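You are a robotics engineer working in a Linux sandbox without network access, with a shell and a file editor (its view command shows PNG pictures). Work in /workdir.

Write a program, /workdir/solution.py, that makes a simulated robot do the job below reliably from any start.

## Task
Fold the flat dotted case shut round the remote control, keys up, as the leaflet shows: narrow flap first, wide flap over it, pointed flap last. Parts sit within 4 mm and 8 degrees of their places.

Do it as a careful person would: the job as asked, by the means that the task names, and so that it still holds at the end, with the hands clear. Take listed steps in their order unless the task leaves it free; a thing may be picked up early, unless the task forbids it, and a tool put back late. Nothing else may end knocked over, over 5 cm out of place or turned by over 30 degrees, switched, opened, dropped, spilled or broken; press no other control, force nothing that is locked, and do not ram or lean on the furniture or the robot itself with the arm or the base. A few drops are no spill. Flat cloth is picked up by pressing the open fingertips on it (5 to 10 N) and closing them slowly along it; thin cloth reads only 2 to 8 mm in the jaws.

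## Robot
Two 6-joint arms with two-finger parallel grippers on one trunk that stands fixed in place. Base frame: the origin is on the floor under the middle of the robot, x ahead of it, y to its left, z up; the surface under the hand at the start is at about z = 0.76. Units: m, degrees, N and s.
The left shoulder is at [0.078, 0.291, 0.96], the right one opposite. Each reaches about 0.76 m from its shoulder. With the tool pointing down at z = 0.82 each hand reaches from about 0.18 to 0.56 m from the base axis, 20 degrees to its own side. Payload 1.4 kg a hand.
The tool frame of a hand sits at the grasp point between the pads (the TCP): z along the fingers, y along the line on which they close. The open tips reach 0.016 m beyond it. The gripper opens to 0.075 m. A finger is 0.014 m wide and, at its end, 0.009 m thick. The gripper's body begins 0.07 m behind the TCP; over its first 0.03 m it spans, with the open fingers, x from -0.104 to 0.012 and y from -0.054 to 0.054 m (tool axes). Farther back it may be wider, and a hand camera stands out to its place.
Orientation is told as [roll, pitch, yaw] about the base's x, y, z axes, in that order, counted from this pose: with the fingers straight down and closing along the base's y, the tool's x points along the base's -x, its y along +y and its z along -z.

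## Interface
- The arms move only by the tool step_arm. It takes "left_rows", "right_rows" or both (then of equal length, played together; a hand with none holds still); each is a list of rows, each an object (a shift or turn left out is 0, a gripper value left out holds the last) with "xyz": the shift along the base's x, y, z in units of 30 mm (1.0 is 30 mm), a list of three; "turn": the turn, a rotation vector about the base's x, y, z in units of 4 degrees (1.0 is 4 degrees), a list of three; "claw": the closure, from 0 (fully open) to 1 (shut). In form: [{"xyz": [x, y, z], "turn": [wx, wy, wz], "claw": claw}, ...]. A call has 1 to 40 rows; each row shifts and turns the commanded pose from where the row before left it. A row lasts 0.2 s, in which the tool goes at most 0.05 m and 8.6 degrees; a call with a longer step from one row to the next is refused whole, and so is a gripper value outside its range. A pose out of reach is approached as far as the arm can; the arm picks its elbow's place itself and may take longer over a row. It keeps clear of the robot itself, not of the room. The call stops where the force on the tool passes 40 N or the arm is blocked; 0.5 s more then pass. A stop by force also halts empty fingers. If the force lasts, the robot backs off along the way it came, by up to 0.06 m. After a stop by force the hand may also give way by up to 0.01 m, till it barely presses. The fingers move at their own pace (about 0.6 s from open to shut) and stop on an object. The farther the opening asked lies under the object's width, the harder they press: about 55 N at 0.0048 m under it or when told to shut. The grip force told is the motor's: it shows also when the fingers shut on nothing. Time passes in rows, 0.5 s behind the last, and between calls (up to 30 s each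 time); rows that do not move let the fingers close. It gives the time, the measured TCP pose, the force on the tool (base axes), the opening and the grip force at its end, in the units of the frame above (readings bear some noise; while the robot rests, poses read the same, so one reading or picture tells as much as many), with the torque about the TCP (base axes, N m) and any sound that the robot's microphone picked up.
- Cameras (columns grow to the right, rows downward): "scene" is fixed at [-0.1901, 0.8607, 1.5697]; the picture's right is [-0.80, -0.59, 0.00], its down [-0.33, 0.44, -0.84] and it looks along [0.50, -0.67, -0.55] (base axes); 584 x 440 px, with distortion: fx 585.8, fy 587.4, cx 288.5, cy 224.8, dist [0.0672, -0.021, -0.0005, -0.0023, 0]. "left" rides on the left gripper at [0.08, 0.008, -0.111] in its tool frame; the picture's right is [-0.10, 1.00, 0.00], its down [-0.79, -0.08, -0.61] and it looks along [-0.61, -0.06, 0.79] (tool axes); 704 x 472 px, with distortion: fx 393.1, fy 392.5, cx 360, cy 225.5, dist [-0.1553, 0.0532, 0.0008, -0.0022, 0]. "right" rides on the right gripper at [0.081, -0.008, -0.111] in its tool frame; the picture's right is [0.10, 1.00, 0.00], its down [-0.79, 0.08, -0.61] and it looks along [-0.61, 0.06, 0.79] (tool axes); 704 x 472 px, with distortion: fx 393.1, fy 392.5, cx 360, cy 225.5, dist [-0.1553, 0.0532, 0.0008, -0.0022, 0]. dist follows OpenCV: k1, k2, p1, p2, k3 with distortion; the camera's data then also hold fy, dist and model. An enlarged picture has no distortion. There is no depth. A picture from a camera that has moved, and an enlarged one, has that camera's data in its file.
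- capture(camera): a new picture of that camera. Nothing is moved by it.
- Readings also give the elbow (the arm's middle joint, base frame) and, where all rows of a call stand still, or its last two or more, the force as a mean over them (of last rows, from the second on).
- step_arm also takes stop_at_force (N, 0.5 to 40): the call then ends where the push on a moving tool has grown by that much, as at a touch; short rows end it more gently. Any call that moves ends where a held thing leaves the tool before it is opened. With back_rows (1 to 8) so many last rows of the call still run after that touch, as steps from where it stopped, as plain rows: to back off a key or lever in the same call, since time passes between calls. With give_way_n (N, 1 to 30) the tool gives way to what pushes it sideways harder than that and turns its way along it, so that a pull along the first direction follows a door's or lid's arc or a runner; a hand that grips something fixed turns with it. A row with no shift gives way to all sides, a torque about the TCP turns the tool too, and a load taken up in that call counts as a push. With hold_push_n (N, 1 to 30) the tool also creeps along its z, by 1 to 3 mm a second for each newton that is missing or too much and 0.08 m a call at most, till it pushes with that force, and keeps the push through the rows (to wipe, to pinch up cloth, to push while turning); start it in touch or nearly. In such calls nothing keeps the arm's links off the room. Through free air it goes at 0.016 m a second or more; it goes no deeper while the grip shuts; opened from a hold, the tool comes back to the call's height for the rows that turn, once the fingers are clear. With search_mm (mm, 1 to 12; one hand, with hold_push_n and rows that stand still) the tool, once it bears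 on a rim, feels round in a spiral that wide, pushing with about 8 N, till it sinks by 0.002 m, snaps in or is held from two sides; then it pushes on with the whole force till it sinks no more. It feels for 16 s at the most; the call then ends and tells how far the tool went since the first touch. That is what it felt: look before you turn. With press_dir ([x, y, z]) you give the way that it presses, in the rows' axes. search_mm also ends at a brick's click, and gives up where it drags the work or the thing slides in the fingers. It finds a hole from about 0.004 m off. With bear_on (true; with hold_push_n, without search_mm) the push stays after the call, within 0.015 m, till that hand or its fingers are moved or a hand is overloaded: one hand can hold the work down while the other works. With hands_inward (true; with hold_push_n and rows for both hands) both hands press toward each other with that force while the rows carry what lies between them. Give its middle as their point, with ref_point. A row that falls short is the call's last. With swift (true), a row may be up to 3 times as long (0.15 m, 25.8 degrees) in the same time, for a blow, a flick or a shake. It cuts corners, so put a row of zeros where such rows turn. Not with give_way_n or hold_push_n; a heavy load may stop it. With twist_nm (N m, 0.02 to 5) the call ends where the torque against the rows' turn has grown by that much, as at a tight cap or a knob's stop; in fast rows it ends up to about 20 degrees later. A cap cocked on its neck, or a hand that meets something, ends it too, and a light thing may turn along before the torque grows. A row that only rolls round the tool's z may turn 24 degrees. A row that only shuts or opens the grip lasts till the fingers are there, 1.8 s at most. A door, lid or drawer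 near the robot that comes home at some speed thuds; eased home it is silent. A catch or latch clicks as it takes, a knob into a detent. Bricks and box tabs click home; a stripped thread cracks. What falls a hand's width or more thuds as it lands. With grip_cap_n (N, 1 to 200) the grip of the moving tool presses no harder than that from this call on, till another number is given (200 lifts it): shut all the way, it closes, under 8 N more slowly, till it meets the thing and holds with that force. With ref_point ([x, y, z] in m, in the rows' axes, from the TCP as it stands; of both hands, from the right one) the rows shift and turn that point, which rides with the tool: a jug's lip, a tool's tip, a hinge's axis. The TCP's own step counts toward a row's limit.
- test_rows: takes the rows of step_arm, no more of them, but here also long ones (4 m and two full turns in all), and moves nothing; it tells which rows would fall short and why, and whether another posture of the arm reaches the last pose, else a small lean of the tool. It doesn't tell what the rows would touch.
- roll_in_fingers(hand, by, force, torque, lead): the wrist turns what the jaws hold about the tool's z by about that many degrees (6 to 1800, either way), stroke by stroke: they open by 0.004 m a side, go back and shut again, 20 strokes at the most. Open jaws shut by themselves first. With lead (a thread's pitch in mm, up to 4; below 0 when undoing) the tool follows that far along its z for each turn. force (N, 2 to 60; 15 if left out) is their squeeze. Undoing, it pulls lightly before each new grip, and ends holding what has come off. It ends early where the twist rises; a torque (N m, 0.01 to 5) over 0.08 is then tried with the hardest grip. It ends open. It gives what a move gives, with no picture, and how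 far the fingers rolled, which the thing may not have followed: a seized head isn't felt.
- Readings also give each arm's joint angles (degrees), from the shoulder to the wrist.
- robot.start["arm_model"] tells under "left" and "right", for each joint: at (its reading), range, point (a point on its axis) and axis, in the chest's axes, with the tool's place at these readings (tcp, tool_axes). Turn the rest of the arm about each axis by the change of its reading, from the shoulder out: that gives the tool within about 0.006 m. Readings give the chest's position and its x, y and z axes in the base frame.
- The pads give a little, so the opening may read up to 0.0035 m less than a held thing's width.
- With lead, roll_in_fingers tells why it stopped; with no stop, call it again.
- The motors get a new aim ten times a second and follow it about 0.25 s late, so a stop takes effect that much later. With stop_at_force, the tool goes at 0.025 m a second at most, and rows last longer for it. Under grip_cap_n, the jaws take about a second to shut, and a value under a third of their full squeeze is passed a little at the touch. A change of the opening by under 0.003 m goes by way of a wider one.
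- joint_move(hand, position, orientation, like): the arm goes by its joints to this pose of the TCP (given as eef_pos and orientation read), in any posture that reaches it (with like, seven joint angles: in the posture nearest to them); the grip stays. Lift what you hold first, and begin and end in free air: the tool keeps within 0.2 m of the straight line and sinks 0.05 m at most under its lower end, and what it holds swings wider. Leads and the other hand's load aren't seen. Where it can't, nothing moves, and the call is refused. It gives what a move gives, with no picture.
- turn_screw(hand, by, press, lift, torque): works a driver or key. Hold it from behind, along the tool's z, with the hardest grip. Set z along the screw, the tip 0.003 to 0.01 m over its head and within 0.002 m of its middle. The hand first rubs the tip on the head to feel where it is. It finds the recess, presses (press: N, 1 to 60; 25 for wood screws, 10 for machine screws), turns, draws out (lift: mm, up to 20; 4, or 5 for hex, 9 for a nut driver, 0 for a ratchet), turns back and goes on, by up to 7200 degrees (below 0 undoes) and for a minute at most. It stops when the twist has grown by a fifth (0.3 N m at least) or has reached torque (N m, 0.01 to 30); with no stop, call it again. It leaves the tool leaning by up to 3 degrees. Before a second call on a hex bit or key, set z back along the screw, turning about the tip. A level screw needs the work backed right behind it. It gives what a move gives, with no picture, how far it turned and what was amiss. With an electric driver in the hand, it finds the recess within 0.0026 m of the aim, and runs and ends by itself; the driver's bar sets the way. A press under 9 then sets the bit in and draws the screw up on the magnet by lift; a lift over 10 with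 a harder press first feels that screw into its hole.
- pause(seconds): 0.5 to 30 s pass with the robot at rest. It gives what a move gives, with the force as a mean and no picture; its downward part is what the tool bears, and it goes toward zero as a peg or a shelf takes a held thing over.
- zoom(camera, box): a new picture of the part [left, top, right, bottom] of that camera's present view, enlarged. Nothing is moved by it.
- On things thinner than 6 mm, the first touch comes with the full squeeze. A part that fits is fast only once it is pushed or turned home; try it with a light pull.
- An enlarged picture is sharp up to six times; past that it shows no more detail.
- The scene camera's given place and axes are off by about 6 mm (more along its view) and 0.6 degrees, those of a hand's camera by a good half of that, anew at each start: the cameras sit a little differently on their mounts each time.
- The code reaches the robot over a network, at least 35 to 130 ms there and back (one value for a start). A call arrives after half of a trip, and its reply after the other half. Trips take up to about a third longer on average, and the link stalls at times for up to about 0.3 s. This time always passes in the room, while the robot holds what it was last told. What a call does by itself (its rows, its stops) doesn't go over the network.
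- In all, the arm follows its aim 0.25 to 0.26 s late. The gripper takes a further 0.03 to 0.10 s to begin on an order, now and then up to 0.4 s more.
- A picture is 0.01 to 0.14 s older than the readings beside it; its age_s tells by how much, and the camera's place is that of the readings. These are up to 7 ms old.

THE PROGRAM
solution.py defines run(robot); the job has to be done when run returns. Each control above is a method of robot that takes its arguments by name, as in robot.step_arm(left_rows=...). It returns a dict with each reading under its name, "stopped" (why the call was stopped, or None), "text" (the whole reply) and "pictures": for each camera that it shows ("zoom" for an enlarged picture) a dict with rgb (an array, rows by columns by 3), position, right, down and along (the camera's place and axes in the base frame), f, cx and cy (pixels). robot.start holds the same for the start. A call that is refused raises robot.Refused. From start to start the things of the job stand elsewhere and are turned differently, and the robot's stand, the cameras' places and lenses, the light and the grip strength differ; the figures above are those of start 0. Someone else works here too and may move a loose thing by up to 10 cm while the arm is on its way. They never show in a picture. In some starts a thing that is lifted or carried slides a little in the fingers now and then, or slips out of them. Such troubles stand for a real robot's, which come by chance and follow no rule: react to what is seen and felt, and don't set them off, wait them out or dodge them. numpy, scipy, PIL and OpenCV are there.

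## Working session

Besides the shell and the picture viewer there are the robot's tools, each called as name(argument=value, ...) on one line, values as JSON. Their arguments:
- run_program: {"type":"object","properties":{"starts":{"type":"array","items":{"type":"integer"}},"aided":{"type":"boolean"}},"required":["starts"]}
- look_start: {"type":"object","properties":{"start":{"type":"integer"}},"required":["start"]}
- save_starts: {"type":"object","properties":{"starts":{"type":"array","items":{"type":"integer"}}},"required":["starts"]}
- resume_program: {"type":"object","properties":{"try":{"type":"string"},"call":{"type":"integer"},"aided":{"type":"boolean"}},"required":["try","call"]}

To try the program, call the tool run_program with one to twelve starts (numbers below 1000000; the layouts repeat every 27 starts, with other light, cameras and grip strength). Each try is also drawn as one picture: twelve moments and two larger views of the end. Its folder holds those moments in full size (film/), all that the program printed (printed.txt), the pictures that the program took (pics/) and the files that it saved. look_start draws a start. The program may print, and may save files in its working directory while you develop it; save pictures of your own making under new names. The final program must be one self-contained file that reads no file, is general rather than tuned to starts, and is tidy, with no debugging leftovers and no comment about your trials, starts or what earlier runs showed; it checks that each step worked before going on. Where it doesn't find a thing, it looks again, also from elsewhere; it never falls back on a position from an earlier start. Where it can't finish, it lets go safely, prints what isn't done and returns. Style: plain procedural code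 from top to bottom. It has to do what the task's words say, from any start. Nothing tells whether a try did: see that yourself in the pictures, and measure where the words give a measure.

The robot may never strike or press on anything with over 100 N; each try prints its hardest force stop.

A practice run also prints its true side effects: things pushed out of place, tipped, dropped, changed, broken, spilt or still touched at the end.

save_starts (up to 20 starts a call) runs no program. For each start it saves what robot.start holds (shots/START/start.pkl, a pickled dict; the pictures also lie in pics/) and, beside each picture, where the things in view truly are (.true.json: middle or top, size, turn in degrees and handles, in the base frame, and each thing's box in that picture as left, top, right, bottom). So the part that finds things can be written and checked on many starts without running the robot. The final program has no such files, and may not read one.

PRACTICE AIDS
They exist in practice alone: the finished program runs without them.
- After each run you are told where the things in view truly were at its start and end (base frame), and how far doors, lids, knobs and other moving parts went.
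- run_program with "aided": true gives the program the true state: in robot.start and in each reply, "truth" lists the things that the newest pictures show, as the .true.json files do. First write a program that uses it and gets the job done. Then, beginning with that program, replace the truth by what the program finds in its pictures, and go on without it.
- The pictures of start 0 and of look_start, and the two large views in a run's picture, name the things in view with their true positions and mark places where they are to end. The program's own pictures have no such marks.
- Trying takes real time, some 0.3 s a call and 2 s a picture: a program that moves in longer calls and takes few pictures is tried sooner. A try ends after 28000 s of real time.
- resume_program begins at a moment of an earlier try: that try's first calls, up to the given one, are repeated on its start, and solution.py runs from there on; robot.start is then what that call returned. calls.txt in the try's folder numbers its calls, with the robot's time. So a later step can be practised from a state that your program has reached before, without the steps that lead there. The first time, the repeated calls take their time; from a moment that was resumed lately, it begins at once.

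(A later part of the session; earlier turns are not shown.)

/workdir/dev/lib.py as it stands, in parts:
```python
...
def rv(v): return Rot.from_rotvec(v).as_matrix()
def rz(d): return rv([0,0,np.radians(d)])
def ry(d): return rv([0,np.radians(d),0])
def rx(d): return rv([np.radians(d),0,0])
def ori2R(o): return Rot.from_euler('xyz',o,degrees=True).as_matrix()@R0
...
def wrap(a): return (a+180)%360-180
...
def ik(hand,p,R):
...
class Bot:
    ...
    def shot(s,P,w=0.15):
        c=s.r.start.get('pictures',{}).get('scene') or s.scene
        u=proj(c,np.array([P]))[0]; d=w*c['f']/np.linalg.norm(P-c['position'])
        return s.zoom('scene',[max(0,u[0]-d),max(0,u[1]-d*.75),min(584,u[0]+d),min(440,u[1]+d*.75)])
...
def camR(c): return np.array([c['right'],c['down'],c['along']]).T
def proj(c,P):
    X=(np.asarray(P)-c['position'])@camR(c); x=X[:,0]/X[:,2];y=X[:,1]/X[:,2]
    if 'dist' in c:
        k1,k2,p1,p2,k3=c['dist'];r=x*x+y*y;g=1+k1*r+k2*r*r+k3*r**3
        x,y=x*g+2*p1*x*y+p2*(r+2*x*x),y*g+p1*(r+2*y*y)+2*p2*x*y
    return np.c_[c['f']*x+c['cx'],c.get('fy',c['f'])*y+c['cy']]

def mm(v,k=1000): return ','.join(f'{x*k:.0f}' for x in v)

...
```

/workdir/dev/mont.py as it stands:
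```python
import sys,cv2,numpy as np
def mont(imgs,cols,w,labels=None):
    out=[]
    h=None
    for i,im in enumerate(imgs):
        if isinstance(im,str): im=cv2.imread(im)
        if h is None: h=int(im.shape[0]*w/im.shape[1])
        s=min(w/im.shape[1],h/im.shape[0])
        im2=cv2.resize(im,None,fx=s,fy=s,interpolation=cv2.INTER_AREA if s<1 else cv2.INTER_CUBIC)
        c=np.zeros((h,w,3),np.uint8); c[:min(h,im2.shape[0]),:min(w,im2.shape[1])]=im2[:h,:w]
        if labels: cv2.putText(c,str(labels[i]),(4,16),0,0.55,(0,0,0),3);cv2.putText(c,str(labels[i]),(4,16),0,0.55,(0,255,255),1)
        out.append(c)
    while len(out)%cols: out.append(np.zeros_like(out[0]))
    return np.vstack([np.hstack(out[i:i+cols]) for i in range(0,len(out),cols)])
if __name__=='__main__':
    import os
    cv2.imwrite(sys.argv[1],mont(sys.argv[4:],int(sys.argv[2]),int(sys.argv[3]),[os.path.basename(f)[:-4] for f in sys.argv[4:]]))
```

View /workdir/pics/a.png

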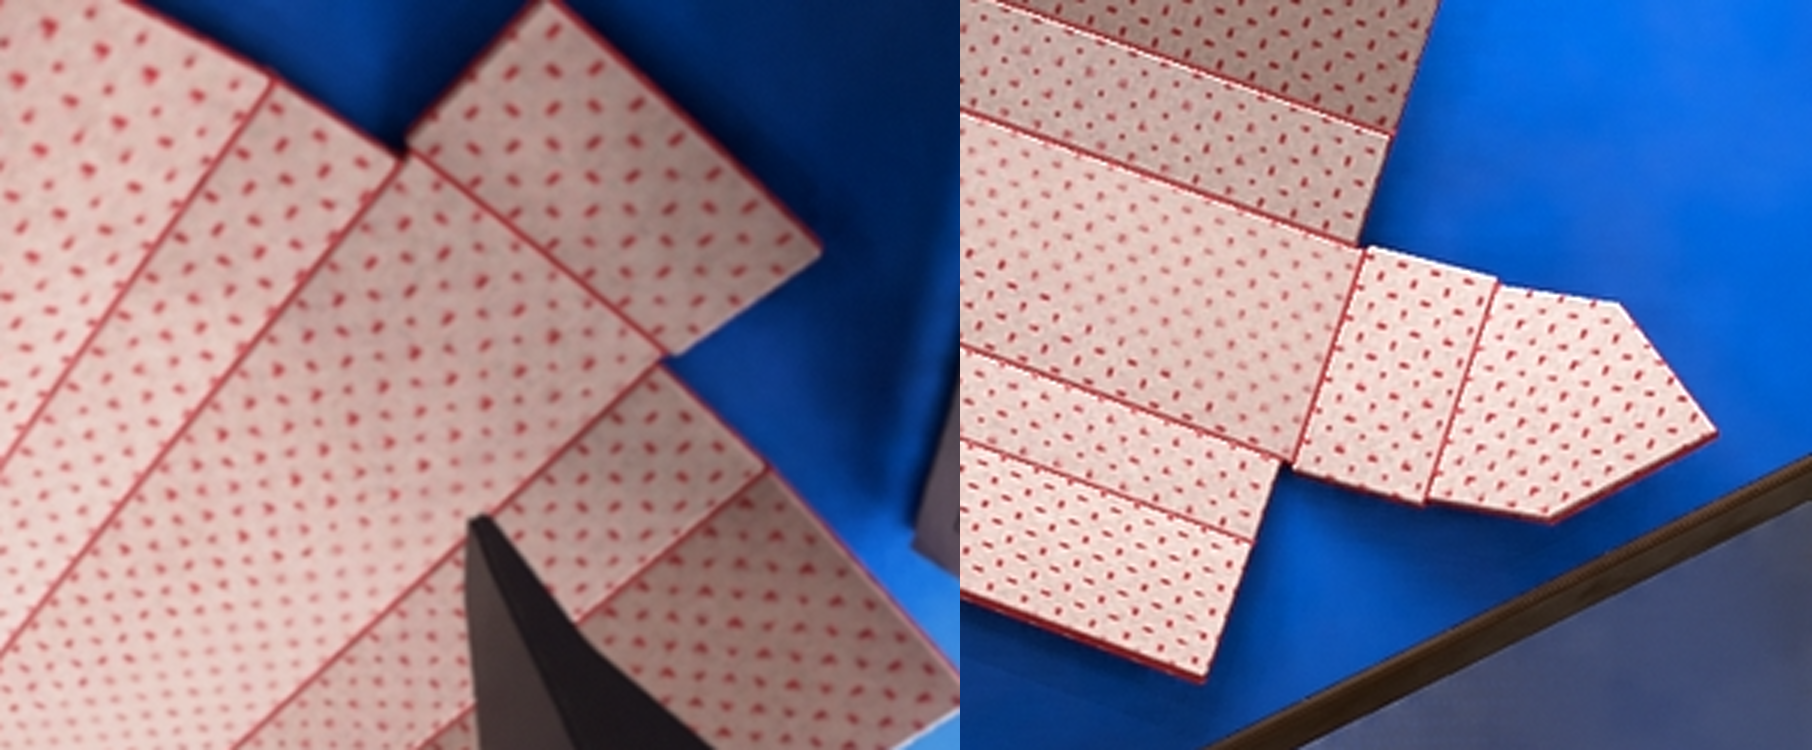

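```bash
cd /workdir; cat > dev/vis.py <<'E'
import numpy as np, cv2
from scipy.spatial import ConvexHull
from scipy.spatial.transform import Rotation
from lib import unit, rv as spin, rz, rx, ry, ori2R, proj as project, camR as cam_axes

TABLE, PINK, RED, BLACK, HIDDEN = range(5)
SHADE = np.array([[10, 80, 190], [215, 180, 175], [165, 35, 45], [45, 45, 45], [0, 0, 0.]])
CONTRAST = np.zeros((5, 5, 3))
for a, b, w in [(TABLE, PINK, (1, 0, -1)), (TABLE, RED, (1, 0, -1)), (TABLE, BLACK, (1, 0, -1)),
                (PINK, RED, (1, -1.25, 0)), (BLACK, PINK, (1, 0, 0)), (BLACK, RED, (1, -1, 0))]:
    CONTRAST[a, b], CONTRAST[b, a] = w, -np.array(w)

DIM = dict(t=0.0015, ns=0.0233, nf=0.0443, ws=0.0272, wf=0.055, se=0.0278, he=0.0312, pf=0.05, sh=0.027,
           hs=0.0915, hf=0.0915, hse=0.028, hhe=0.028, hpf=0.027, cr=0.0015, tv=0.0)
MID = 0.0017

def solid(rings, spacing=0.008):
    rings = np.array(rings, float)
    planes = np.unique(ConvexHull(rings.reshape(-1, 3)).equations.round(6), axis=0)
    points, ways = [], []
    for ring in rings:
        for p, q in zip(ring, np.roll(ring, -1, 0)):
            n = max(1, int(round(np.linalg.norm(q - p) / spacing)))
            points += [p + (q - p) * (i + 0.5) / n for i in range(n)]
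            ways += [(q - p) / n] * n
    return dict(planes=planes, points=np.array(points), ways=np.array(ways), rings=rings)

def panel(outline, D):
    return solid([[(x, y, z) for x, y in outline] for z in (-D['t'], D['t'])])

def remote_ring(inset, z):
    r = 0.013 - inset
    return [(sx * (0.0875 - 0.013) + r * np.cos(a), sy * (0.023 - 0.013) + r * np.sin(a), z)
            for k, (sx, sy) in enumerate([(1, 1), (-1, 1), (-1, -1), (1, -1)])
            for a in np.radians(90 * k + np.array([0, 30, 60, 90]))]

def build(D):
    global SOLIDS, HINGES
    box = lambda l, h: panel([(0, -h), (l, -h), (l, h), (0, h)], D)
    SOLIDS = [panel([(-0.093, -0.027), (0.093, -0.027), (0.093, 0.027), (-0.093, 0.027)], D),
              box(D['ns'], D['hs']), box(D['nf'], D['hf']), box(D['ws'], D['hs']), box(D['wf'], D['hf']),
              box(D['se'], D['hse']), box(D['he'], D['hhe']),
              panel([(0, -D['hpf']), (D['sh'], -D['hpf']), (D['pf'], 0), (D['sh'], D['hpf']), (0, D['hpf'])], D),
              solid([remote_ring(0.003, 0), remote_ring(0, 0.004), remote_ring(0, 0.011), remote_ring(0.003, 0.015)])]
    HINGES = [(0, -90, 0.027), (1, 0, D['ns']), (0, 90, 0.027), (3, 0, D['ws']), (0, 180, 0.093), (0, 0, 0.093), (6, 0, D['he'])]
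build(DIM)

def frames(x):
    """x: place(3), roll, pitch, yaw, 7 crease angles, remote place(3), roll, pitch, yaw in the case's frame."""
    R = rz(x[5]) @ ry(x[4]) @ rx(x[3])
    out = [(R, x[:3] + R[:, 2] * MID)]
    for (parent, turn, reach), angle in zip(HINGES, x[6:13]):
        Rp, o = out[parent]
        Rp = Rp @ rz(turn)
        out.append((Rp @ ry(-angle), o + Rp[:, 0] * reach))
    out.append((R @ rz(x[18]) @ ry(x[17]) @ rx(x[16]), x[:3] + R @ x[13:16]))
    return out

def cast(eye, rays, poses, parts):
    kind, depth = np.full(len(rays), TABLE), np.full(len(rays), 9.0)
    for i in parts:
        R, o = poses[i]
        planes = SOLIDS[i]['planes']
        slope = rays @ R @ planes[:, :3].T
        t = -(planes[:, :3] @ ((eye - o) @ R) + planes[:, 3]) / np.where(slope == 0, 1e-9, slope)
        enter = np.where(slope < 0, t, -9)
        face, near = enter.argmax(1), enter.max(1)
        hit = (near < np.where(slope >= 0, t, 9).min(1)) & (near < depth) & (near > 0)
        kind[hit] = BLACK if i == 8 else np.where(planes[face[hit], 2] > 0.9, PINK, RED)
        depth[hit] = near[hit]
    return kind, depth

FINGER = [[(0.007, 0, 0.016), (-0.008, 0, 0.016), (0.007, 0.004, 0.016), (-0.008, 0.004, 0.016),
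           (0.009, 0, -0.016), (-0.019, 0, -0.016), (0.009, 0.009, -0.016), (-0.019, 0.009, -0.016)],
          [(0.009, 0, -0.016), (-0.019, 0, -0.016), (0.009, 0.009, -0.016), (-0.019, 0.009, -0.016),
           (0.009, 0, -0.066), (-0.045, 0, -0.05), (-0.085, 0, -0.066), (0.009, 0.028, -0.066), (-0.085, 0.028, -0.066)]]

def gripper_mask(pic, p, R, width, grow=9):
    mask = np.zeros(pic['rgb'].shape[:2], np.uint8)
    hulls = [np.array(part) * [1, s, 1] + [0, s * width / 2, 0] for part in FINGER for s in (1, -1)]
    hulls.append(np.array([(x, y, z) for x in (0.012, -0.1) for y in (-0.055, 0.055) for z in (-0.06, -0.085)]))
    for hull in hulls:
        cv2.fillConvexPoly(mask, cv2.convexHull(project(pic, p + hull @ R.T).astype(np.int32)), 1)
    return cv2.dilate(mask, np.ones((2 * grow + 1,) * 2, np.uint8))

def edge_samples(pic, x, parts):
    poses, eye = frames(x), pic['position']
    owner, local, way, ridge = [], [], [], []
    for i in parts:
        s = SOLIDS[i]
        pts, ways, crease = s['points'], s['ways'], np.zeros(len(s['points']), bool)
        if 1 <= i <= 7:
            at_hinge = pts[:, 0] == 0
            crease = at_hinge & (pts[:, 2] > 0)
            pts = pts.copy()
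            pts[crease, 0] = DIM['cr'] * np.tan(np.radians(x[5 + i]) / 2)
            pts[crease, 2] = DIM['cr']
        owner += [i] * len(pts); local.append(pts); way.append(ways); ridge.append(crease)
    owner, local, way, ridge = np.array(owner), np.vstack(local), np.vstack(way), np.concatenate(ridge)
    P = place(poses, owner, local)
    T = place(poses, owner, local + way) - P
    dist = np.linalg.norm(P - eye, axis=1)
    ray = (P - eye) / dist[:, None]
    side = np.cross(ray, T)
    side /= np.linalg.norm(side, axis=1)[:, None] * pic['f']
    kind, depth = cast(eye, np.vstack([ray + side * k for k in (-3.5, -0.6, 0.6, 3.5)]), poses, parts)
    A, a, b, B = kind.reshape(4, -1)
    seen = depth.reshape(4, -1)[1:3].min(0) > dist - 0.003
    W = CONTRAST[A, B]
    step = ~ridge & (((SHADE[b] - SHADE[a]) * W).sum(1) > 0.5 * ((SHADE[B] - SHADE[A]) * W).sum(1)) & W.any(1)
    ridge &= (A == PINK) & (B == PINK)
    W[ridge] = CONTRAST[PINK, RED]
    uv, along = project(pic, P), project(pic, P + T / 2) - project(pic, P - T / 2)
    length = np.linalg.norm(along, axis=1) + 1e-9
    normal = along[:, ::-1] * [-1, 1] / length[:, None]
    normal *= np.sign(((project(pic, P + side * dist[:, None]) - uv) * normal).sum(1))[:, None]
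    h, w = pic['rgb'].shape[:2]
    keep = seen & (step | ridge) & (ray @ pic['along'] > 0.55) & (uv > 4).all(1) & (uv < [w - 5, h - 5]).all(1)
    if 'mask' in pic:
        keep[keep] = pic['mask'][uv[keep, 1].astype(int), uv[keep, 0].astype(int)] == 0
    return dict(owner=owner[keep], local=local[keep], uv=uv[keep], along=along[keep], normal=normal[keep],
                W=W[keep], ridge=ridge[keep])

def place(poses, owner, local):
    R, o = np.array([p[0] for p in poses]), np.array([p[1] for p in poses])
    return np.einsum('nij,nj->ni', R[owner], local) + o[owner]

def find_edges(pic, s, reach):
    if 'smooth' not in pic:
        pic['smooth'] = cv2.GaussianBlur(pic['rgb'].astype(np.float32), (0, 0), 0.7)
    offs = np.arange(-reach - 3, reach + 4)
    grid = (s['uv'][:, None, None] + offs[None, :, None, None] * s['normal'][:, None, None]
            + np.linspace(-0.5, 0.5, 9)[None, None, :, None] * s['along'][:, None, None]).astype(np.float32)
    flat = grid.reshape(len(grid), -1, 2)
    rgb = cv2.remap(pic['smooth'], flat[..., 0], flat[..., 1], cv2.INTER_LINEAR, borderMode=cv2.BORDER_REPLICATE).reshape(*grid.shape[:3], 3)
    value = (rgb * s['W'][:, None, None]).sum(3)
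    level = rgb.max(3).mean(2)
    level = np.maximum(level[:, :-6], level[:, 6:]) + 15
    rise = np.median(value[:, 4:-2] - value[:, 2:-4], axis=2)
    peak = np.sort(value[:, 3:-3] - (value[:, :-6] + value[:, 6:]) / 2, axis=2)[:, :, 2]
    score = np.where(s['ridge'][:, None], peak, rise)
    if 'mask' in pic:
        hidden = cv2.remap(pic['mask'], grid[:, 3:-3, 4, 0].copy(), grid[:, 3:-3, 4, 1].copy(), cv2.INTER_NEAREST)
        score = np.where(hidden > 0, 0, score)
    k = (score / level * np.exp(-0.5 * (offs[3:-3] / reach) ** 2))[:, 1:-1].argmax(1) + 1
    n = np.arange(len(k))
    lo, top, hi = score[n, k - 1], score[n, k], score[n, k + 1]
    shift = offs[3:-3][k] + np.clip((hi - lo) / (2 * (2 * top - lo - hi) + 1e-6), -0.5, 0.5)
    good = (top / level[n, k] > 0.045) & (top >= lo) & (top >= hi)
    return shift, good

STEP = np.array([1e-4] * 3 + [0.05] * 10 + [1e-4] * 3 + [0.05] * 3)

def fit(pic, x0, sigma, parts, reaches=(24, 16, 10, 6, 4, 3), start=None):
    x = (x0 if start is None else start).copy()
    free = np.flatnonzero(sigma > 0)
    for reach in reaches:
        s = edge_samples(pic, x, parts)
        if len(s['uv']) < 8:
            return x0.copy(), sigma.copy(), 0.0, None
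        shift, good = find_edges(pic, s, reach)
        across = lambda x: ((project(pic, place(frames(x), s['owner'], s['local'])) - s['uv']) * s['normal']).sum(1)
        J = np.array([across(x + STEP * (np.arange(19) == j)) / STEP[j] * sigma[j] for j in free]).T
        prior, d = (x - x0)[free] / sigma[free], np.zeros(len(free))
        for scale in np.array([1, 0.5, 0.3, 0.2, 0.2]) * (reach + 1):
            w = good / (1 + ((shift - J @ d) / scale) ** 2) ** 2 / (0.8 + 0.15 * reach) ** 2
            H = J.T @ (J * w[:, None]) + np.eye(len(free))
            d = np.linalg.solve(H, J.T @ (w * shift) - prior)
        x[free] += d * sigma[free]
    left = sigma.copy()
    left[free] *= np.sqrt(np.diag(np.linalg.inv(H)))
    s['res'], s['good'], s['shift'] = shift - J @ d, good, shift
    s['in'] = good & (abs(s['res']) < 1.5)
    return x, left, s['in'].mean(), s

def draw(pic, s, k=1):
    im = cv2.resize(pic['rgb'][:, :, ::-1].copy(), None, fx=k, fy=k, interpolation=cv2.INTER_CUBIC)
    if 'mask' in pic:
        cv2.drawContours(im, [c * k for c in cv2.findContours(pic['mask'], 0, 1)[0]], -1, (255, 0, 255), 1)
    if s:
        for u, g in zip(s['uv'], s['in']):
            cv2.circle(im, tuple(((u + 0.5) * k - 0.5).round().astype(int)), 2, (0, 255, 0) if g else (0, 255, 255), -1)
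    return im
E
cat > dev/data.py <<'E'
import sys; sys.path.insert(0,'/workdir/dev')
from lib import *; import vis, glob
from mont import mont
NAMES=['narrow side','narrow flap','wide side','wide flap','short end','head end','pointed flap']
def true_x(tr):
    t=tr['red dotted remote case']; c=np.array(t['centre']); y=t['yaw']
    ys=[];
    for n,o in(('narrow flap',-90),('wide flap',90),('pointed flap',0),('head end',0),('short end',180),('narrow side',-90),('wide side',90)):
        if 'remote case '+n in tr:
            a=np.array(tr['remote case '+n]['pivot'])-c; ys.append((np.degrees(np.arctan2(a[1],a[0]))-o,np.linalg.norm(a)))
    ys.sort(key=lambda e:-e[1])
    if ys and abs(wrap(ys[0][0]-y))>90: y=wrap(y+180)
    x=np.zeros(19); x[:3]=c[0],c[1],0.76; x[5]=y
    x[6:13]=[tr.get('remote case '+n,{}).get('now',13.5) for n in NAMES]
    if 'remote control' in tr:
        r=tr['remote control']; x[13:16]=(np.array(r['centre'])-[0,0,0.0085]-x[:3])@rz(y); x[18]=wrap(r['yaw']+90-y)
    return x
def load(f):
    d=pickle.load(open(f,'rb')); h=d['cam']; pic=d['pic']
    if h in('left','right'):
        d['p']=np.array(d['last'][h+'_eef_pos']); d['R']=ori2R(d['last'][h+'_orientation']); d['q']=np.array(d['last'][h+'_joint angles'])[[0,1,3,4,5,6]]
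        pic['mask']=vis.gripper_mask(pic,d['p'],d['R'],d['last'][h+'_grip_width'])
    return d
E
cat > dev/t1.py <<'E'
from data import *; import time
ims=[];out=[]
for f in sorted(glob.glob('runs/012_start*/p*_left.pkl')+glob.glob('runs/012_start*/p*_right.pkl')):
    d=load(f); x0=true_x(d['truth']); sg=np.zeros(19); sg[:3]=0.015; sg[3:6]=4; sg[6:13]=0.2
    t=time.time(); x,l,q,s=vis.fit(d['pic'],x0,sg,range(8),(40,30,24,16,10,6,4,3))
    out.append((f,x,q)); ims.append(vis.draw(d['pic'],s))
    if len(out)%4==0: print(f[9:],mm(x[:3]-x0[:3]),(x-x0)[3:6].round(1),round(q,2),len(s['uv']),s['res'][s['in']].std().round(2),round(time.time()-t,2))
print(np.sort([o[2] for o in out]).round(2))
pickle.dump(out,open('dev/fits.pkl','wb'))
cv2.imwrite('pics/a.png',mont(ims[3::14],3,640))
E
python3 dev/t1.py
```

```text
start16/p016_left.pkl -6,-3,6 [-0.4  0.8  0.6] 0.89 148 0.29 0.28
start16/p028_left.pkl -1,2,5 [-0.4  0.3  0.5] 0.92 189 0.26 0.36
start16/p040_left.pkl -6,-1,6 [-0.4  0.6  0.1] 0.94 135 0.3 0.32
start16/p053_right.pkl 3,-0,-8 [-2.1  0.7  3.1] 0.76 216 0.29 0.31
start16/p065_right.pkl 0,1,-5 [-0.7  0.5  2.9] 0.8 166 0.41 0.26
start16/p077_right.pkl 1,-3,-7 [-1.5  0.6  3. ] 0.92 173 0.39 0.28
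start16/p089_right.pkl 3,4,-6 [-1.1  0.4  3. ] 0.82 155 0.27 0.27
start20/p016_left.pkl 1,0,-6 [ 1.6 -0.2  2.3] 0.79 177 0.27 0.25
start20/p028_left.pkl -5,-1,-8 [ 1.9 -0.5  1.8] 0.83 185 0.34 0.26
start20/p040_left.pkl 1,-6,-4 [ 1.8 -0.1  1.6] 0.87 146 0.44 0.26
start20/p053_right.pkl -1,23,5 [-3.3 -0.1  1.5] 0.87 177 0.33 0.32
start20/p065_right.pkl 5,18,3 [-4.  -0.1  1.5] 0.82 184 0.3 0.32
start20/p077_right.pkl 2,18,11 [-2.7  1.1  1. ] 0.88 207 0.31 0.35
start20/p089_right.pkl 1,17,6 [-2.5  0.5  1.3] 0.85 178 0.25 0.34
start44/p016_left.pkl 16,2,-28 [-0.9  5.  -0.7] 0.18 162 0.56 0.24
start44/p028_left.pkl -22,0,-6 [-2.6  0.4 -3.2] 0.2 191 0.22 0.35
start44/p040_left.pkl -16,-3,14 [-4.8  2.7 -2.4] 0.31 154 0.35 0.22
start44/p053_right.pkl -1,13,8 [-0.9  2.2  0.9] 0.81 206 0.38 0.31
start44/p065_right.pkl 0,13,6 [-1.5  1.9  0.5] 0.93 145 0.48 0.27
start44/p077_right.pkl -1,14,7 [-2.2  2.2  0.6] 0.85 188 0.41 0.34
start44/p089_right.pkl -4,14,3 [-1.9  2.4  0.6] 0.9 137 0.31 0.31
[0.11 0.12 0.13 0.18 0.2  0.27 0.28 0.3  0.31 0.31 0.33 0.33 0.59 0.7  0.75 0.76 0.78 0.78 0.79 0.79 0.8  0.8  0.8  0.8  0.81 0.81 0.81 0.82 0.82 0.82 0.82 0.82 0.83 0.83 0.83 0.83 0.83 0.84 0.84
 0.84 0.84 0.85 0.85 0.85 0.86 0.86 0.86 0.87 0.87 0.87 0.87 0.87 0.87 0.87 0.87 0.87 0.88 0.88 0.88 0.88 0.88 0.88 0.88 0.89 0.89 0.89 0.9  0.9  0.9  0.91 0.92 0.92 0.92 0.92 0.93 0.93 0.93 0.94
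 0.95 0.96 0.96 0.96 0.97 1.  ]
```

View /workdir/pics/a.png

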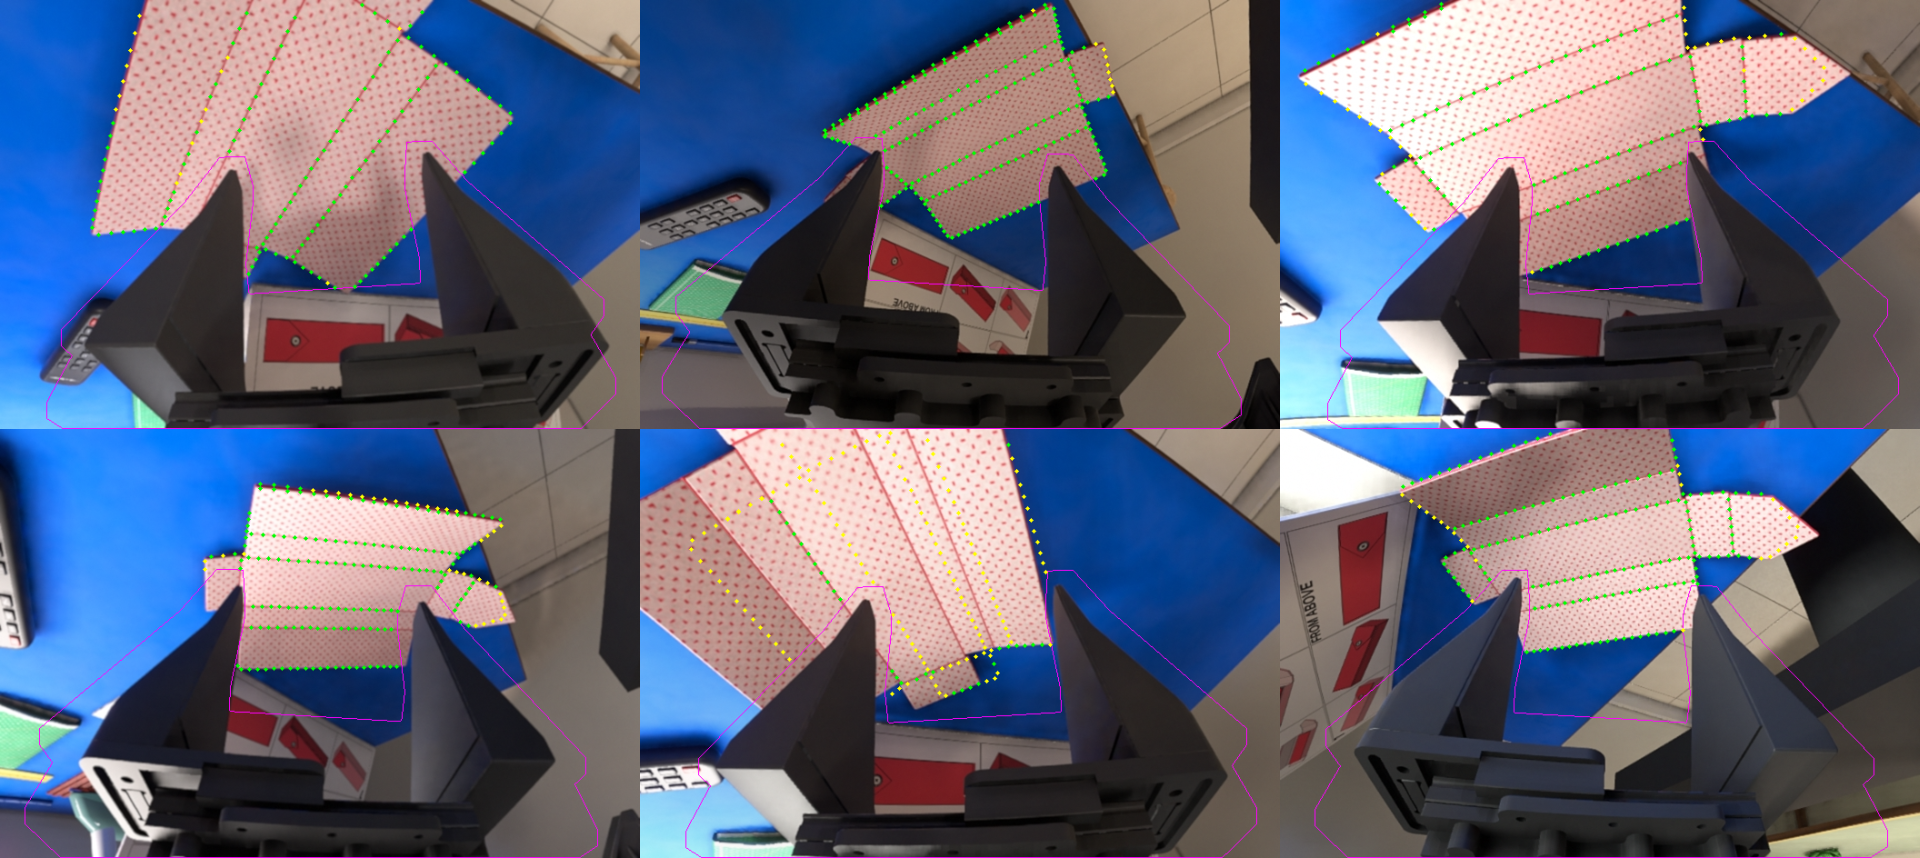

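```bash
cd /workdir; cat >> dev/vis.py <<'E'

def soft(v):
    return 0.5 + 0.5 * np.tanh(v)

def colour_maps(pic):
    if 'blue' not in pic:
        r, g, b = cv2.GaussianBlur(pic['rgb'].astype(np.float32), (0, 0), 1.2).transpose(2, 0, 1)
        pic['blue'] = soft(((b - r) / (b + r + 20) - 0.25) / 0.12)
        pic['rosy'] = soft(((r - g) / (r + g + 40) - 0.03) / 0.02) * soft((r - b) / (r + b + 40) / 0.03 + 0.5)
    return pic['blue'], pic['rosy']

def sweep(pic, layers, centre, radius, yaws, cell):
    """Score a set of marks (picture map, points) at every place round centre, for every yaw."""
    n = int(radius / cell) + 1
    pad = int(max(np.linalg.norm(pts[:, :2], axis=1).max() for _, pts in layers) / cell) + 2
    axis = np.arange(-n - pad, n + pad + 1) * cell
    X, Y = np.meshgrid(axis + centre[0], axis + centre[1], indexing='ij')
    total = np.zeros((len(yaws), 2 * n + 1, 2 * n + 1), np.float32)
    for image, pts in layers:
        image = image * (pic['mask'] == 0) if 'mask' in pic else image
        levels = np.round(pts[:, 2] / 0.005).astype(int)
        for level in set(levels):
            P = np.c_[X.ravel(), Y.ravel(), np.full(X.size, centre[2] + level * 0.005)]
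            ray = P - pic['position']
            uv = project(pic, P).astype(np.float32)
            uv[ray @ pic['along'] < 0.55 * np.linalg.norm(ray, axis=1)] = -9
            flat = cv2.remap(image.astype(np.float32), uv.reshape(*X.shape, 2), None, cv2.INTER_LINEAR) / len(pts)
            for k, yaw in enumerate(yaws):
                for i, j in np.round(pts[levels == level] @ rz(yaw).T / cell).astype(int)[:, :2] + pad:
                    total[k] += flat[i:i + 2 * n + 1, j:j + 2 * n + 1]
    found = []
    for _ in range(4):
        k, i, j = np.unravel_index(total.argmax(), total.shape)
        found.append((float(total[k, i, j]), centre + np.array([i - n, j - n, 0]) * cell, yaws[k]))
        m = int(0.02 / cell)
        total[abs((np.asarray(yaws) - yaws[k] + 180) % 360 - 180) < 25, max(0, i - m):i + m + 1, max(0, j - m):j + m + 1] = -9
    return found

def case_marks(x):
    """Points just inside and just outside the case's outline, in its own frame."""
    y = x.copy()
    y[:6] = 0
    poses = frames(y)
    inner, outer = [], []
    for i in range(8):
        s = SOLIDS[i]
        half = len(s['points']) // 2
        pts, ways = s['points'][:half] * [1, 1, 0], s['ways'][:half]
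        out = ways[:, [1, 0, 2]] * [1, -1, 0] / np.linalg.norm(ways, axis=1)[:, None]
        inner.append(place(poses, np.full(half, i), pts - out * 0.006))
        outer.append(place(poses, np.full(half, i), pts + out * 0.007))
    inner, outer = np.vstack(inner), np.vstack(outer)
    free = np.ones(len(outer), bool)
    for shift in ([0.004, 0.004, 0], [-0.004, 0.004, 0], [0.004, -0.004, 0], [-0.004, -0.004, 0]):
        eye = np.array([0, 0, 3.0])
        free &= cast(eye, outer + shift - eye, poses, range(8))[0] == TABLE
    return inner[::2], outer[free]

def search_case(pic, x, radius, yaws, cell=0.004):
    blue, rosy = colour_maps(pic)
    inner, outer = case_marks(x)
    return sweep(pic, [(rosy - blue, inner), (blue - rosy, outer)], x[:3], radius, yaws, cell)
E
cat > dev/t2.py <<'E'
from data import *; import time
vis.DIM.update(pf=0.06,sh=0.032); vis.build(vis.DIM)
fs=sorted(glob.glob('runs/012_start*/p*_left.pkl')+glob.glob('runs/012_start*/p*_right.pkl'))
D=[load(f) for f in fs]; sg=np.zeros(19); sg[:3]=0.015; sg[3:6]=4
for d in D:
    x0=d['x0']=true_x(d['truth']); best=None
    for sc,c,y in vis.search_case(d['pic'],x0,0.05,x0[5]+np.arange(-9,10,3))[:1]:
        x=x0.copy(); x[:3]=c; x[5]=y
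        d['x'],l,d['Q'],s=vis.fit(d['pic'],x,sg,range(8))
print(np.sort([d['Q'] for d in D]).round(2)[:20])
keys=['t','nf','wf','se','pf','sh','hs','hf','hse','hhe','hpf','cr','ns','ws','he']
for it in range(3):
    H=np.zeros((len(keys),)*2); g=np.zeros(len(keys)); S=[]
    for d in D:
        d['x'],l,d['Q'],s=vis.fit(d['pic'],d['x'],sg,range(8),(8,4,3))
        if d['Q']<0.6: continue
        s=vis.edge_samples(d['pic'],d['x'],range(8)); sh,good=vis.find_edges(d['pic'],s,8 if it==0 else 3)
        ac=lambda x,loc:((proj(d['pic'],vis.place(vis.frames(x),s['owner'],loc))-s['uv'])*s['normal']).sum(1)
        Jx=np.array([ac(d['x']+vis.STEP*(np.arange(19)==j),s['local']) for j in range(6)]).T
        Jd=[]; L=s['local']; o=s['owner']; M=vis.DIM
        for k in keys:
            l=L.copy(); e=1e-4; r=s['ridge']
            if k=='t': l[~r,2]+=e*np.sign(l[~r,2])
            elif k=='cr': l[r,2]+=e
            elif k in('nf','wf','se'): m=(o=={'nf':2,'wf':4,'se':5}[k]); l[m,0]*=1+e/M[k]
            elif k=='pf': m=(o==7)&(L[:,0]>M['sh']); l[m,0]+=e*(1-abs(L[m,1])/M['hpf'])
            elif k=='sh': m=(o==7)&(L[:,0]>M['sh']); l[m,0]+=e*abs(L[m,1])/M['hpf']
            elif k[0]=='h' and k!='he': m=np.isin(o,{'hs':[1,3],'hf':[2,4],'hse':[5],'hhe':[6],'hpf':[7]}[k]); l[m,1]*=1+e/M[k]
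            else:
                j={'ns':1,'ws':3,'he':6}[k]; h=vis.HINGES[j]; vis.HINGES[j]=(h[0],h[1],h[2]+e); Jd.append(ac(d['x'],l)); vis.HINGES[j]=h; continue
            Jd.append(ac(d['x'],l))
        Jd=np.array(Jd).T; w=good/(1+(sh/(4 if it==0 else 1))**2)
        Pm=lambda A:A-Jx@np.linalg.solve(Jx.T@(Jx*w[:,None]),Jx.T@(A*w[:,None]))
        A=Pm(Jd); H+=A.T@(A*w[:,None]); g+=A.T@(w*Pm(sh[:,None])[:,0])
    dd=np.linalg.solve(H+np.eye(len(keys))*0.01,g)*1e-4
    for k,v in zip(keys,dd): vis.DIM[k]+=v
    vis.build(vis.DIM); print({k:round(float(vis.DIM[k]),4) for k in keys},np.median([d['Q'] for d in D]))
out=[]
for f,d in zip(fs,D):
    d['x'],l,d['Q'],s=vis.fit(d['pic'],d['x'],sg*3,range(8),(4,3,3))
    out.append(dict(f=f,x=d['x'],x0=d['x0'],Q=d['Q'],q=d['q'],p=d['p'],R=d['R'],h=d['cam'],eye=d['pic']['position'],camR=camR(d['pic'])))
print(np.sort([d['Q'] for d in D]).round(2)[:20],l[:6])
pickle.dump(out,open('dev/fits.pkl','wb'))
E
python3 dev/t2.py
```

```text
[0.16 0.22 0.33 0.38 0.7  0.71 0.75 0.77 0.78 0.78 0.79 0.8  0.8  0.81 0.81 0.81 0.82 0.82 0.82 0.82]
{'t': 0.0013, 'nf': 0.044, 'wf': 0.0548, 'se': 0.0282, 'pf': 0.0618, 'sh': 0.0305, 'hs': 0.0908, 'hf': 0.0907, 'hse': 0.0287, 'hhe': 0.0287, 'hpf': 0.0269, 'cr': 0.0014, 'ns': 0.0234, 'ws': 0.0273, 'he': 0.0313} 0.8641405626053775
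{'t': 0.0013, 'nf': 0.044, 'wf': 0.0548, 'se': 0.0283, 'pf': 0.0621, 'sh': 0.0303, 'hs': 0.0908, 'hf': 0.0908, 'hse': 0.0287, 'hhe': 0.0288, 'hpf': 0.027, 'cr': 0.0014, 'ns': 0.0234, 'ws': 0.0273, 'he': 0.0313} 0.924585308056872
{'t': 0.0012, 'nf': 0.044, 'wf': 0.0549, 'se': 0.0283, 'pf': 0.0622, 'sh': 0.0301, 'hs': 0.0908, 'hf': 0.0908, 'hse': 0.0287, 'hhe': 0.0288, 'hpf': 0.027, 'cr': 0.0014, 'ns': 0.0234, 'ws': 0.0273, 'he': 0.0313} 0.9223681668920225
[0.14 0.23 0.33 0.4  0.78 0.81 0.83 0.85 0.85 0.86 0.86 0.87 0.87 0.88 0.88 0.88 0.88 0.88 0.88 0.89] [0.0002 0.0002 0.0001 0.1583 0.1305 0.091 ]/workdir/dev/vis.py:208: RuntimeWarning: overflow encountered in cast
  uv = project(pic, P).astype(np.float32)
```

```bash
cd /workdir; python3 - <<'E'
import re
s=open('dev/vis.py').read()
s=re.sub(r"DIM = dict\(.*?\)\n","DIM = dict(t=0.0014, ns=0.0234, nf=0.044, ws=0.0273, wf=0.0548, se=0.0283, he=0.0313, pf=0.062, sh=0.030,\n           hs=0.0908, hf=0.0908, hse=0.0287, hhe=0.0287, hpf=0.027, cr=0.0014)\n",s,flags=re.S)
s=s.replace("uv = project(pic, P).astype(np.float32)","uv = project(pic, P).clip(-9, 2000).astype(np.float32)")
open('dev/vis.py','w').write(s)
s=open('dev/lib.py').read()
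s+='''
def fk(hand,q,full=False):
    s=1 if hand=='left' else -1
    P=np.array([[0.06,0.3*s,0.919],[0.08,0.3*s,0.96],[0.08,0.3*s,1.224],[0.02,0.3*s,1.469],[0.02,0.3*s,1.543],[0.02,0.3*s,1.543]])
    A=np.array([[0,0,-s],[0,1,0],[0,1,0],[0,1,0],[-s,0,0],[0,1,0.]])
    A[5]=[0,1,0]
    t=np.array([0.064,0.1337*s,1.543]); T=np.array([[1,0,0],[0,0,-s],[0,s,0.]])
    R=np.eye(3); o=np.zeros(3); Pw=[];Aw=[]
    for j in range(6):
        Pw.append(R@P[j]+o); Aw.append(R@A[j])
        r=rv(A[j]*np.radians(q[j])); o=R@(P[j]-r@P[j])+o; R=R@r
    return (R@t+o,R@T,np.array(Pw),np.array(Aw)) if full else (R@t+o,R@T)
'''
open('dev/lib.py','w').write(s)
E
cat > dev/t3.py <<'E'
from data import *
from scipy.optimize import least_squares
F=[d for d in pickle.load(open('dev/fits.pkl','rb')) if d['Q']>0.7]
print(max(np.abs(fk(d['h'],d['q'])[0]-d['p']).max() for d in F),max(np.abs(fk(d['h'],d['q'])[1]-d['R']).max() for d in F))
def grav(h,q):
    p,R,P,A=fk(h,q,1); ms=[(1.2,(P[1]+P[2])/2,2),(1.0,(P[2]+P[3])/2,3),(0.45,P[3],4),(0.4,P[4],5),(0.7,p-0.1*R[:,2]-0.044*R[:,0],6)]
    return np.array([sum(m*np.cross(c-P[j],[0,0,-9.81])@A[j] for m,c,k in ms if j<k) for j in range(6)])
for st in['16','20','44']:
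  for h in['left','right']:
    G=[d for d in F if 'start'+st in d['f'] and d['h']==h]
    for d in G: d['q']=ik(h,d['p'],d['R']); d['g']=grav(h,d['q'])
    def res(z,prior=True):
        o=[]
        for d in G:
            p,R=fk(h,d['q']+z[:6]+z[15:21]*d['g']); p=p+R@z[6:9]/1000; R=R@rv(np.radians(z[9:12]))
            x=d['x']; Rc=rz(x[5])@ry(x[4])@rx(x[3]); A=R@d['R'].T
            c=p+A@(x[:3]-d['p']); Rt=A@Rc
            o+=list((c-d['x0'][:3])*1000-[z[12],z[13],0])+list(np.degrees(Rot.from_matrix(Rt@rz(d['x0'][5]+z[14]).T).as_rotvec())*3)
        return np.r_[o,z/S] if prior else np.array(o).reshape(-1,6)/[1,1,1,3,3,3]
    for sag in(1e-3,1):
        S=np.r_[[3]*6,[3]*3,[.5]*3,.4,.4,.4,np.array([1e-3,.3,.3,1,1,1])*sag]
        z=least_squares(res,np.zeros(21)).x
        print(st,h,z[:6].round(1),z[6:9].round(1),z[9:12].round(1),z[16:21].round(2) if sag==1 else '','res',res(z,0).std(0).round(2))
E
python3 dev/t3.py
```

```text
0.0005723082036047699 0.002582214018306994
16 left [-0.1 -0.1  1.  -1.   0.3 -0.6] [-4.  -1.6  3.5] [-0.2 -0.5  0.1]  res [0.69 0.92 0.55 0.12 0.16 0.12]
16 left [-0.1  0.1  0.6 -0.8  0.3 -0.7] [-3.8 -1.4  4.2] [-0.2 -0.6  0.1] [-0.01  0.02  0.59 -0.93  0.  ] res [0.58 0.73 0.5  0.11 0.11 0.13]
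16 right [ 0.1 -0.5  1.2 -2.1 -0.   2.5] [ 3.4  1.2 -9.1] [ 0.5 -0.4  0. ]  res [0.59 0.92 1.32 0.22 0.15 0.18]
16 right [ 0.1 -3.   1.9 -2.2 -0.1  2.4] [ 2.6  0.8 -5.4] [ 0.3 -0.1  0.1] [0.16 0.03 0.33 1.42 0.  ] res [0.55 0.71 0.4  0.13 0.19 0.16]
20 left [ 0.7 -0.2  0.6 -0.9  1.2 -1.6] [ 1.7  3.  -6.8] [-0.2 -0.2 -0. ]  res [0.67 0.78 0.41 0.1  0.19 0.13]
20 left [ 0.7 -0.6  0.4 -0.4  1.2 -1.6] [ 1.8  3.2 -4.2] [-0.3 -0.2 -0. ] [ 0.02 -0.04  1.02  0.32  0.  ] res [0.5  0.7  0.38 0.11 0.15 0.13]
20 right [-1.4  0.6 -0.3  2.6 -0.3  0.6] [ 2.2 -1.2 -1.5] [0.2 0.  0. ]  res [0.8  0.94 0.53 0.24 0.14 0.14]
20 right [-1.4  0.8 -0.9  2.7 -0.2  0.6] [ 2.5 -1.2 -0.9] [ 0.1 -0.1  0. ] [-0.01  0.07  0.48  0.01  0.  ] res [0.74 0.88 0.49 0.25 0.13 0.15]
44 left [-2.3  2.7 -2.4  4.9 -0.1  2.3] [-2.9  1.4  1.8] [ 0.5  0.5 -0.1]  res [1.71 2.87 2.36 0.33 0.3  0.14]
44 left [-2.2  6.  -3.2  5.8  0.   2.2] [-2.   2.2  3. ] [ 0.3  0.2 -0.1] [-0.29 -0.14  1.27 -2.98  0.  ] res [0.83 1.92 0.81 0.49 0.23 0.16]
44 right [-0.3  0.7 -0.3  1.7  1.7 -0.4] [-0.9 -0.9 -2.6] [-0.   0.2  0. ]  res [1.02 0.86 0.77 0.23 0.2  0.13]
44 right [-0.3  1.3 -0.6  2.   1.8 -0.4] [-0.4 -0.7 -2.2] [-0. -0.  0.] [-0.04 -0.06  0.68  0.06  0.  ] res [0.84 0.9  0.49 0.29 0.14 0.14]
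```

```bash
cd /workdir
cat > dev/t4.py <<'E'
from data import *
ims=[]; pts=[]
for s in range(40):
    st=pickle.load(open(f'shots/{s}/start.pkl','rb'))
    for h in['left','right']:
        pic=st['pictures'][h]; p=np.array(st[h+'_eef_pos']); R=ori2R(st[h+'_orientation']); w=st[h+'_grip_width']
        e=(pic['position']-p)@R; A=R.T@camR(pic)
        if s<2: print(h,e,A.T.round(4).tolist())
        if h=='left' and s<40: ims.append(pic['rgb'][:,:,::-1])
med=np.median(np.array(ims),0).astype(np.uint8)
d=load('runs/012_start20/p016_left.pkl'); pic=d['pic']
im=cv2.resize(cv2.imread('shots/4/pics/000_left.png')[140:400,150:600],None,fx=3,fy=3,interpolation=cv2.INTER_CUBIC)
cv2.imwrite('pics/a.png',(255*(im/255.)**0.6).astype(np.uint8))
E
python3 dev/t4.py
```

```text
left [ 0.0805  0.0081 -0.1113] [[-0.0973, 0.9952, -0.0002], [-0.7868, -0.0771, -0.6123], [-0.6095, -0.0595, 0.7906]]
right [ 0.0802 -0.0072 -0.1114] [[0.0961, 0.9954, 0.0001], [-0.7866, 0.076, -0.6128], [-0.6099, 0.0588, 0.7903]]
left [ 0.0804  0.0074 -0.1116] [[-0.0974, 0.9953, -0.0005], [-0.7859, -0.0774, -0.6135], [-0.6107, -0.0592, 0.7898]]
right [ 0.0815 -0.0076 -0.1117] [[0.097, 0.9952, 0.0014], [-0.7858, 0.0773, -0.6137], [-0.6109, 0.0585, 0.7896]]
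```

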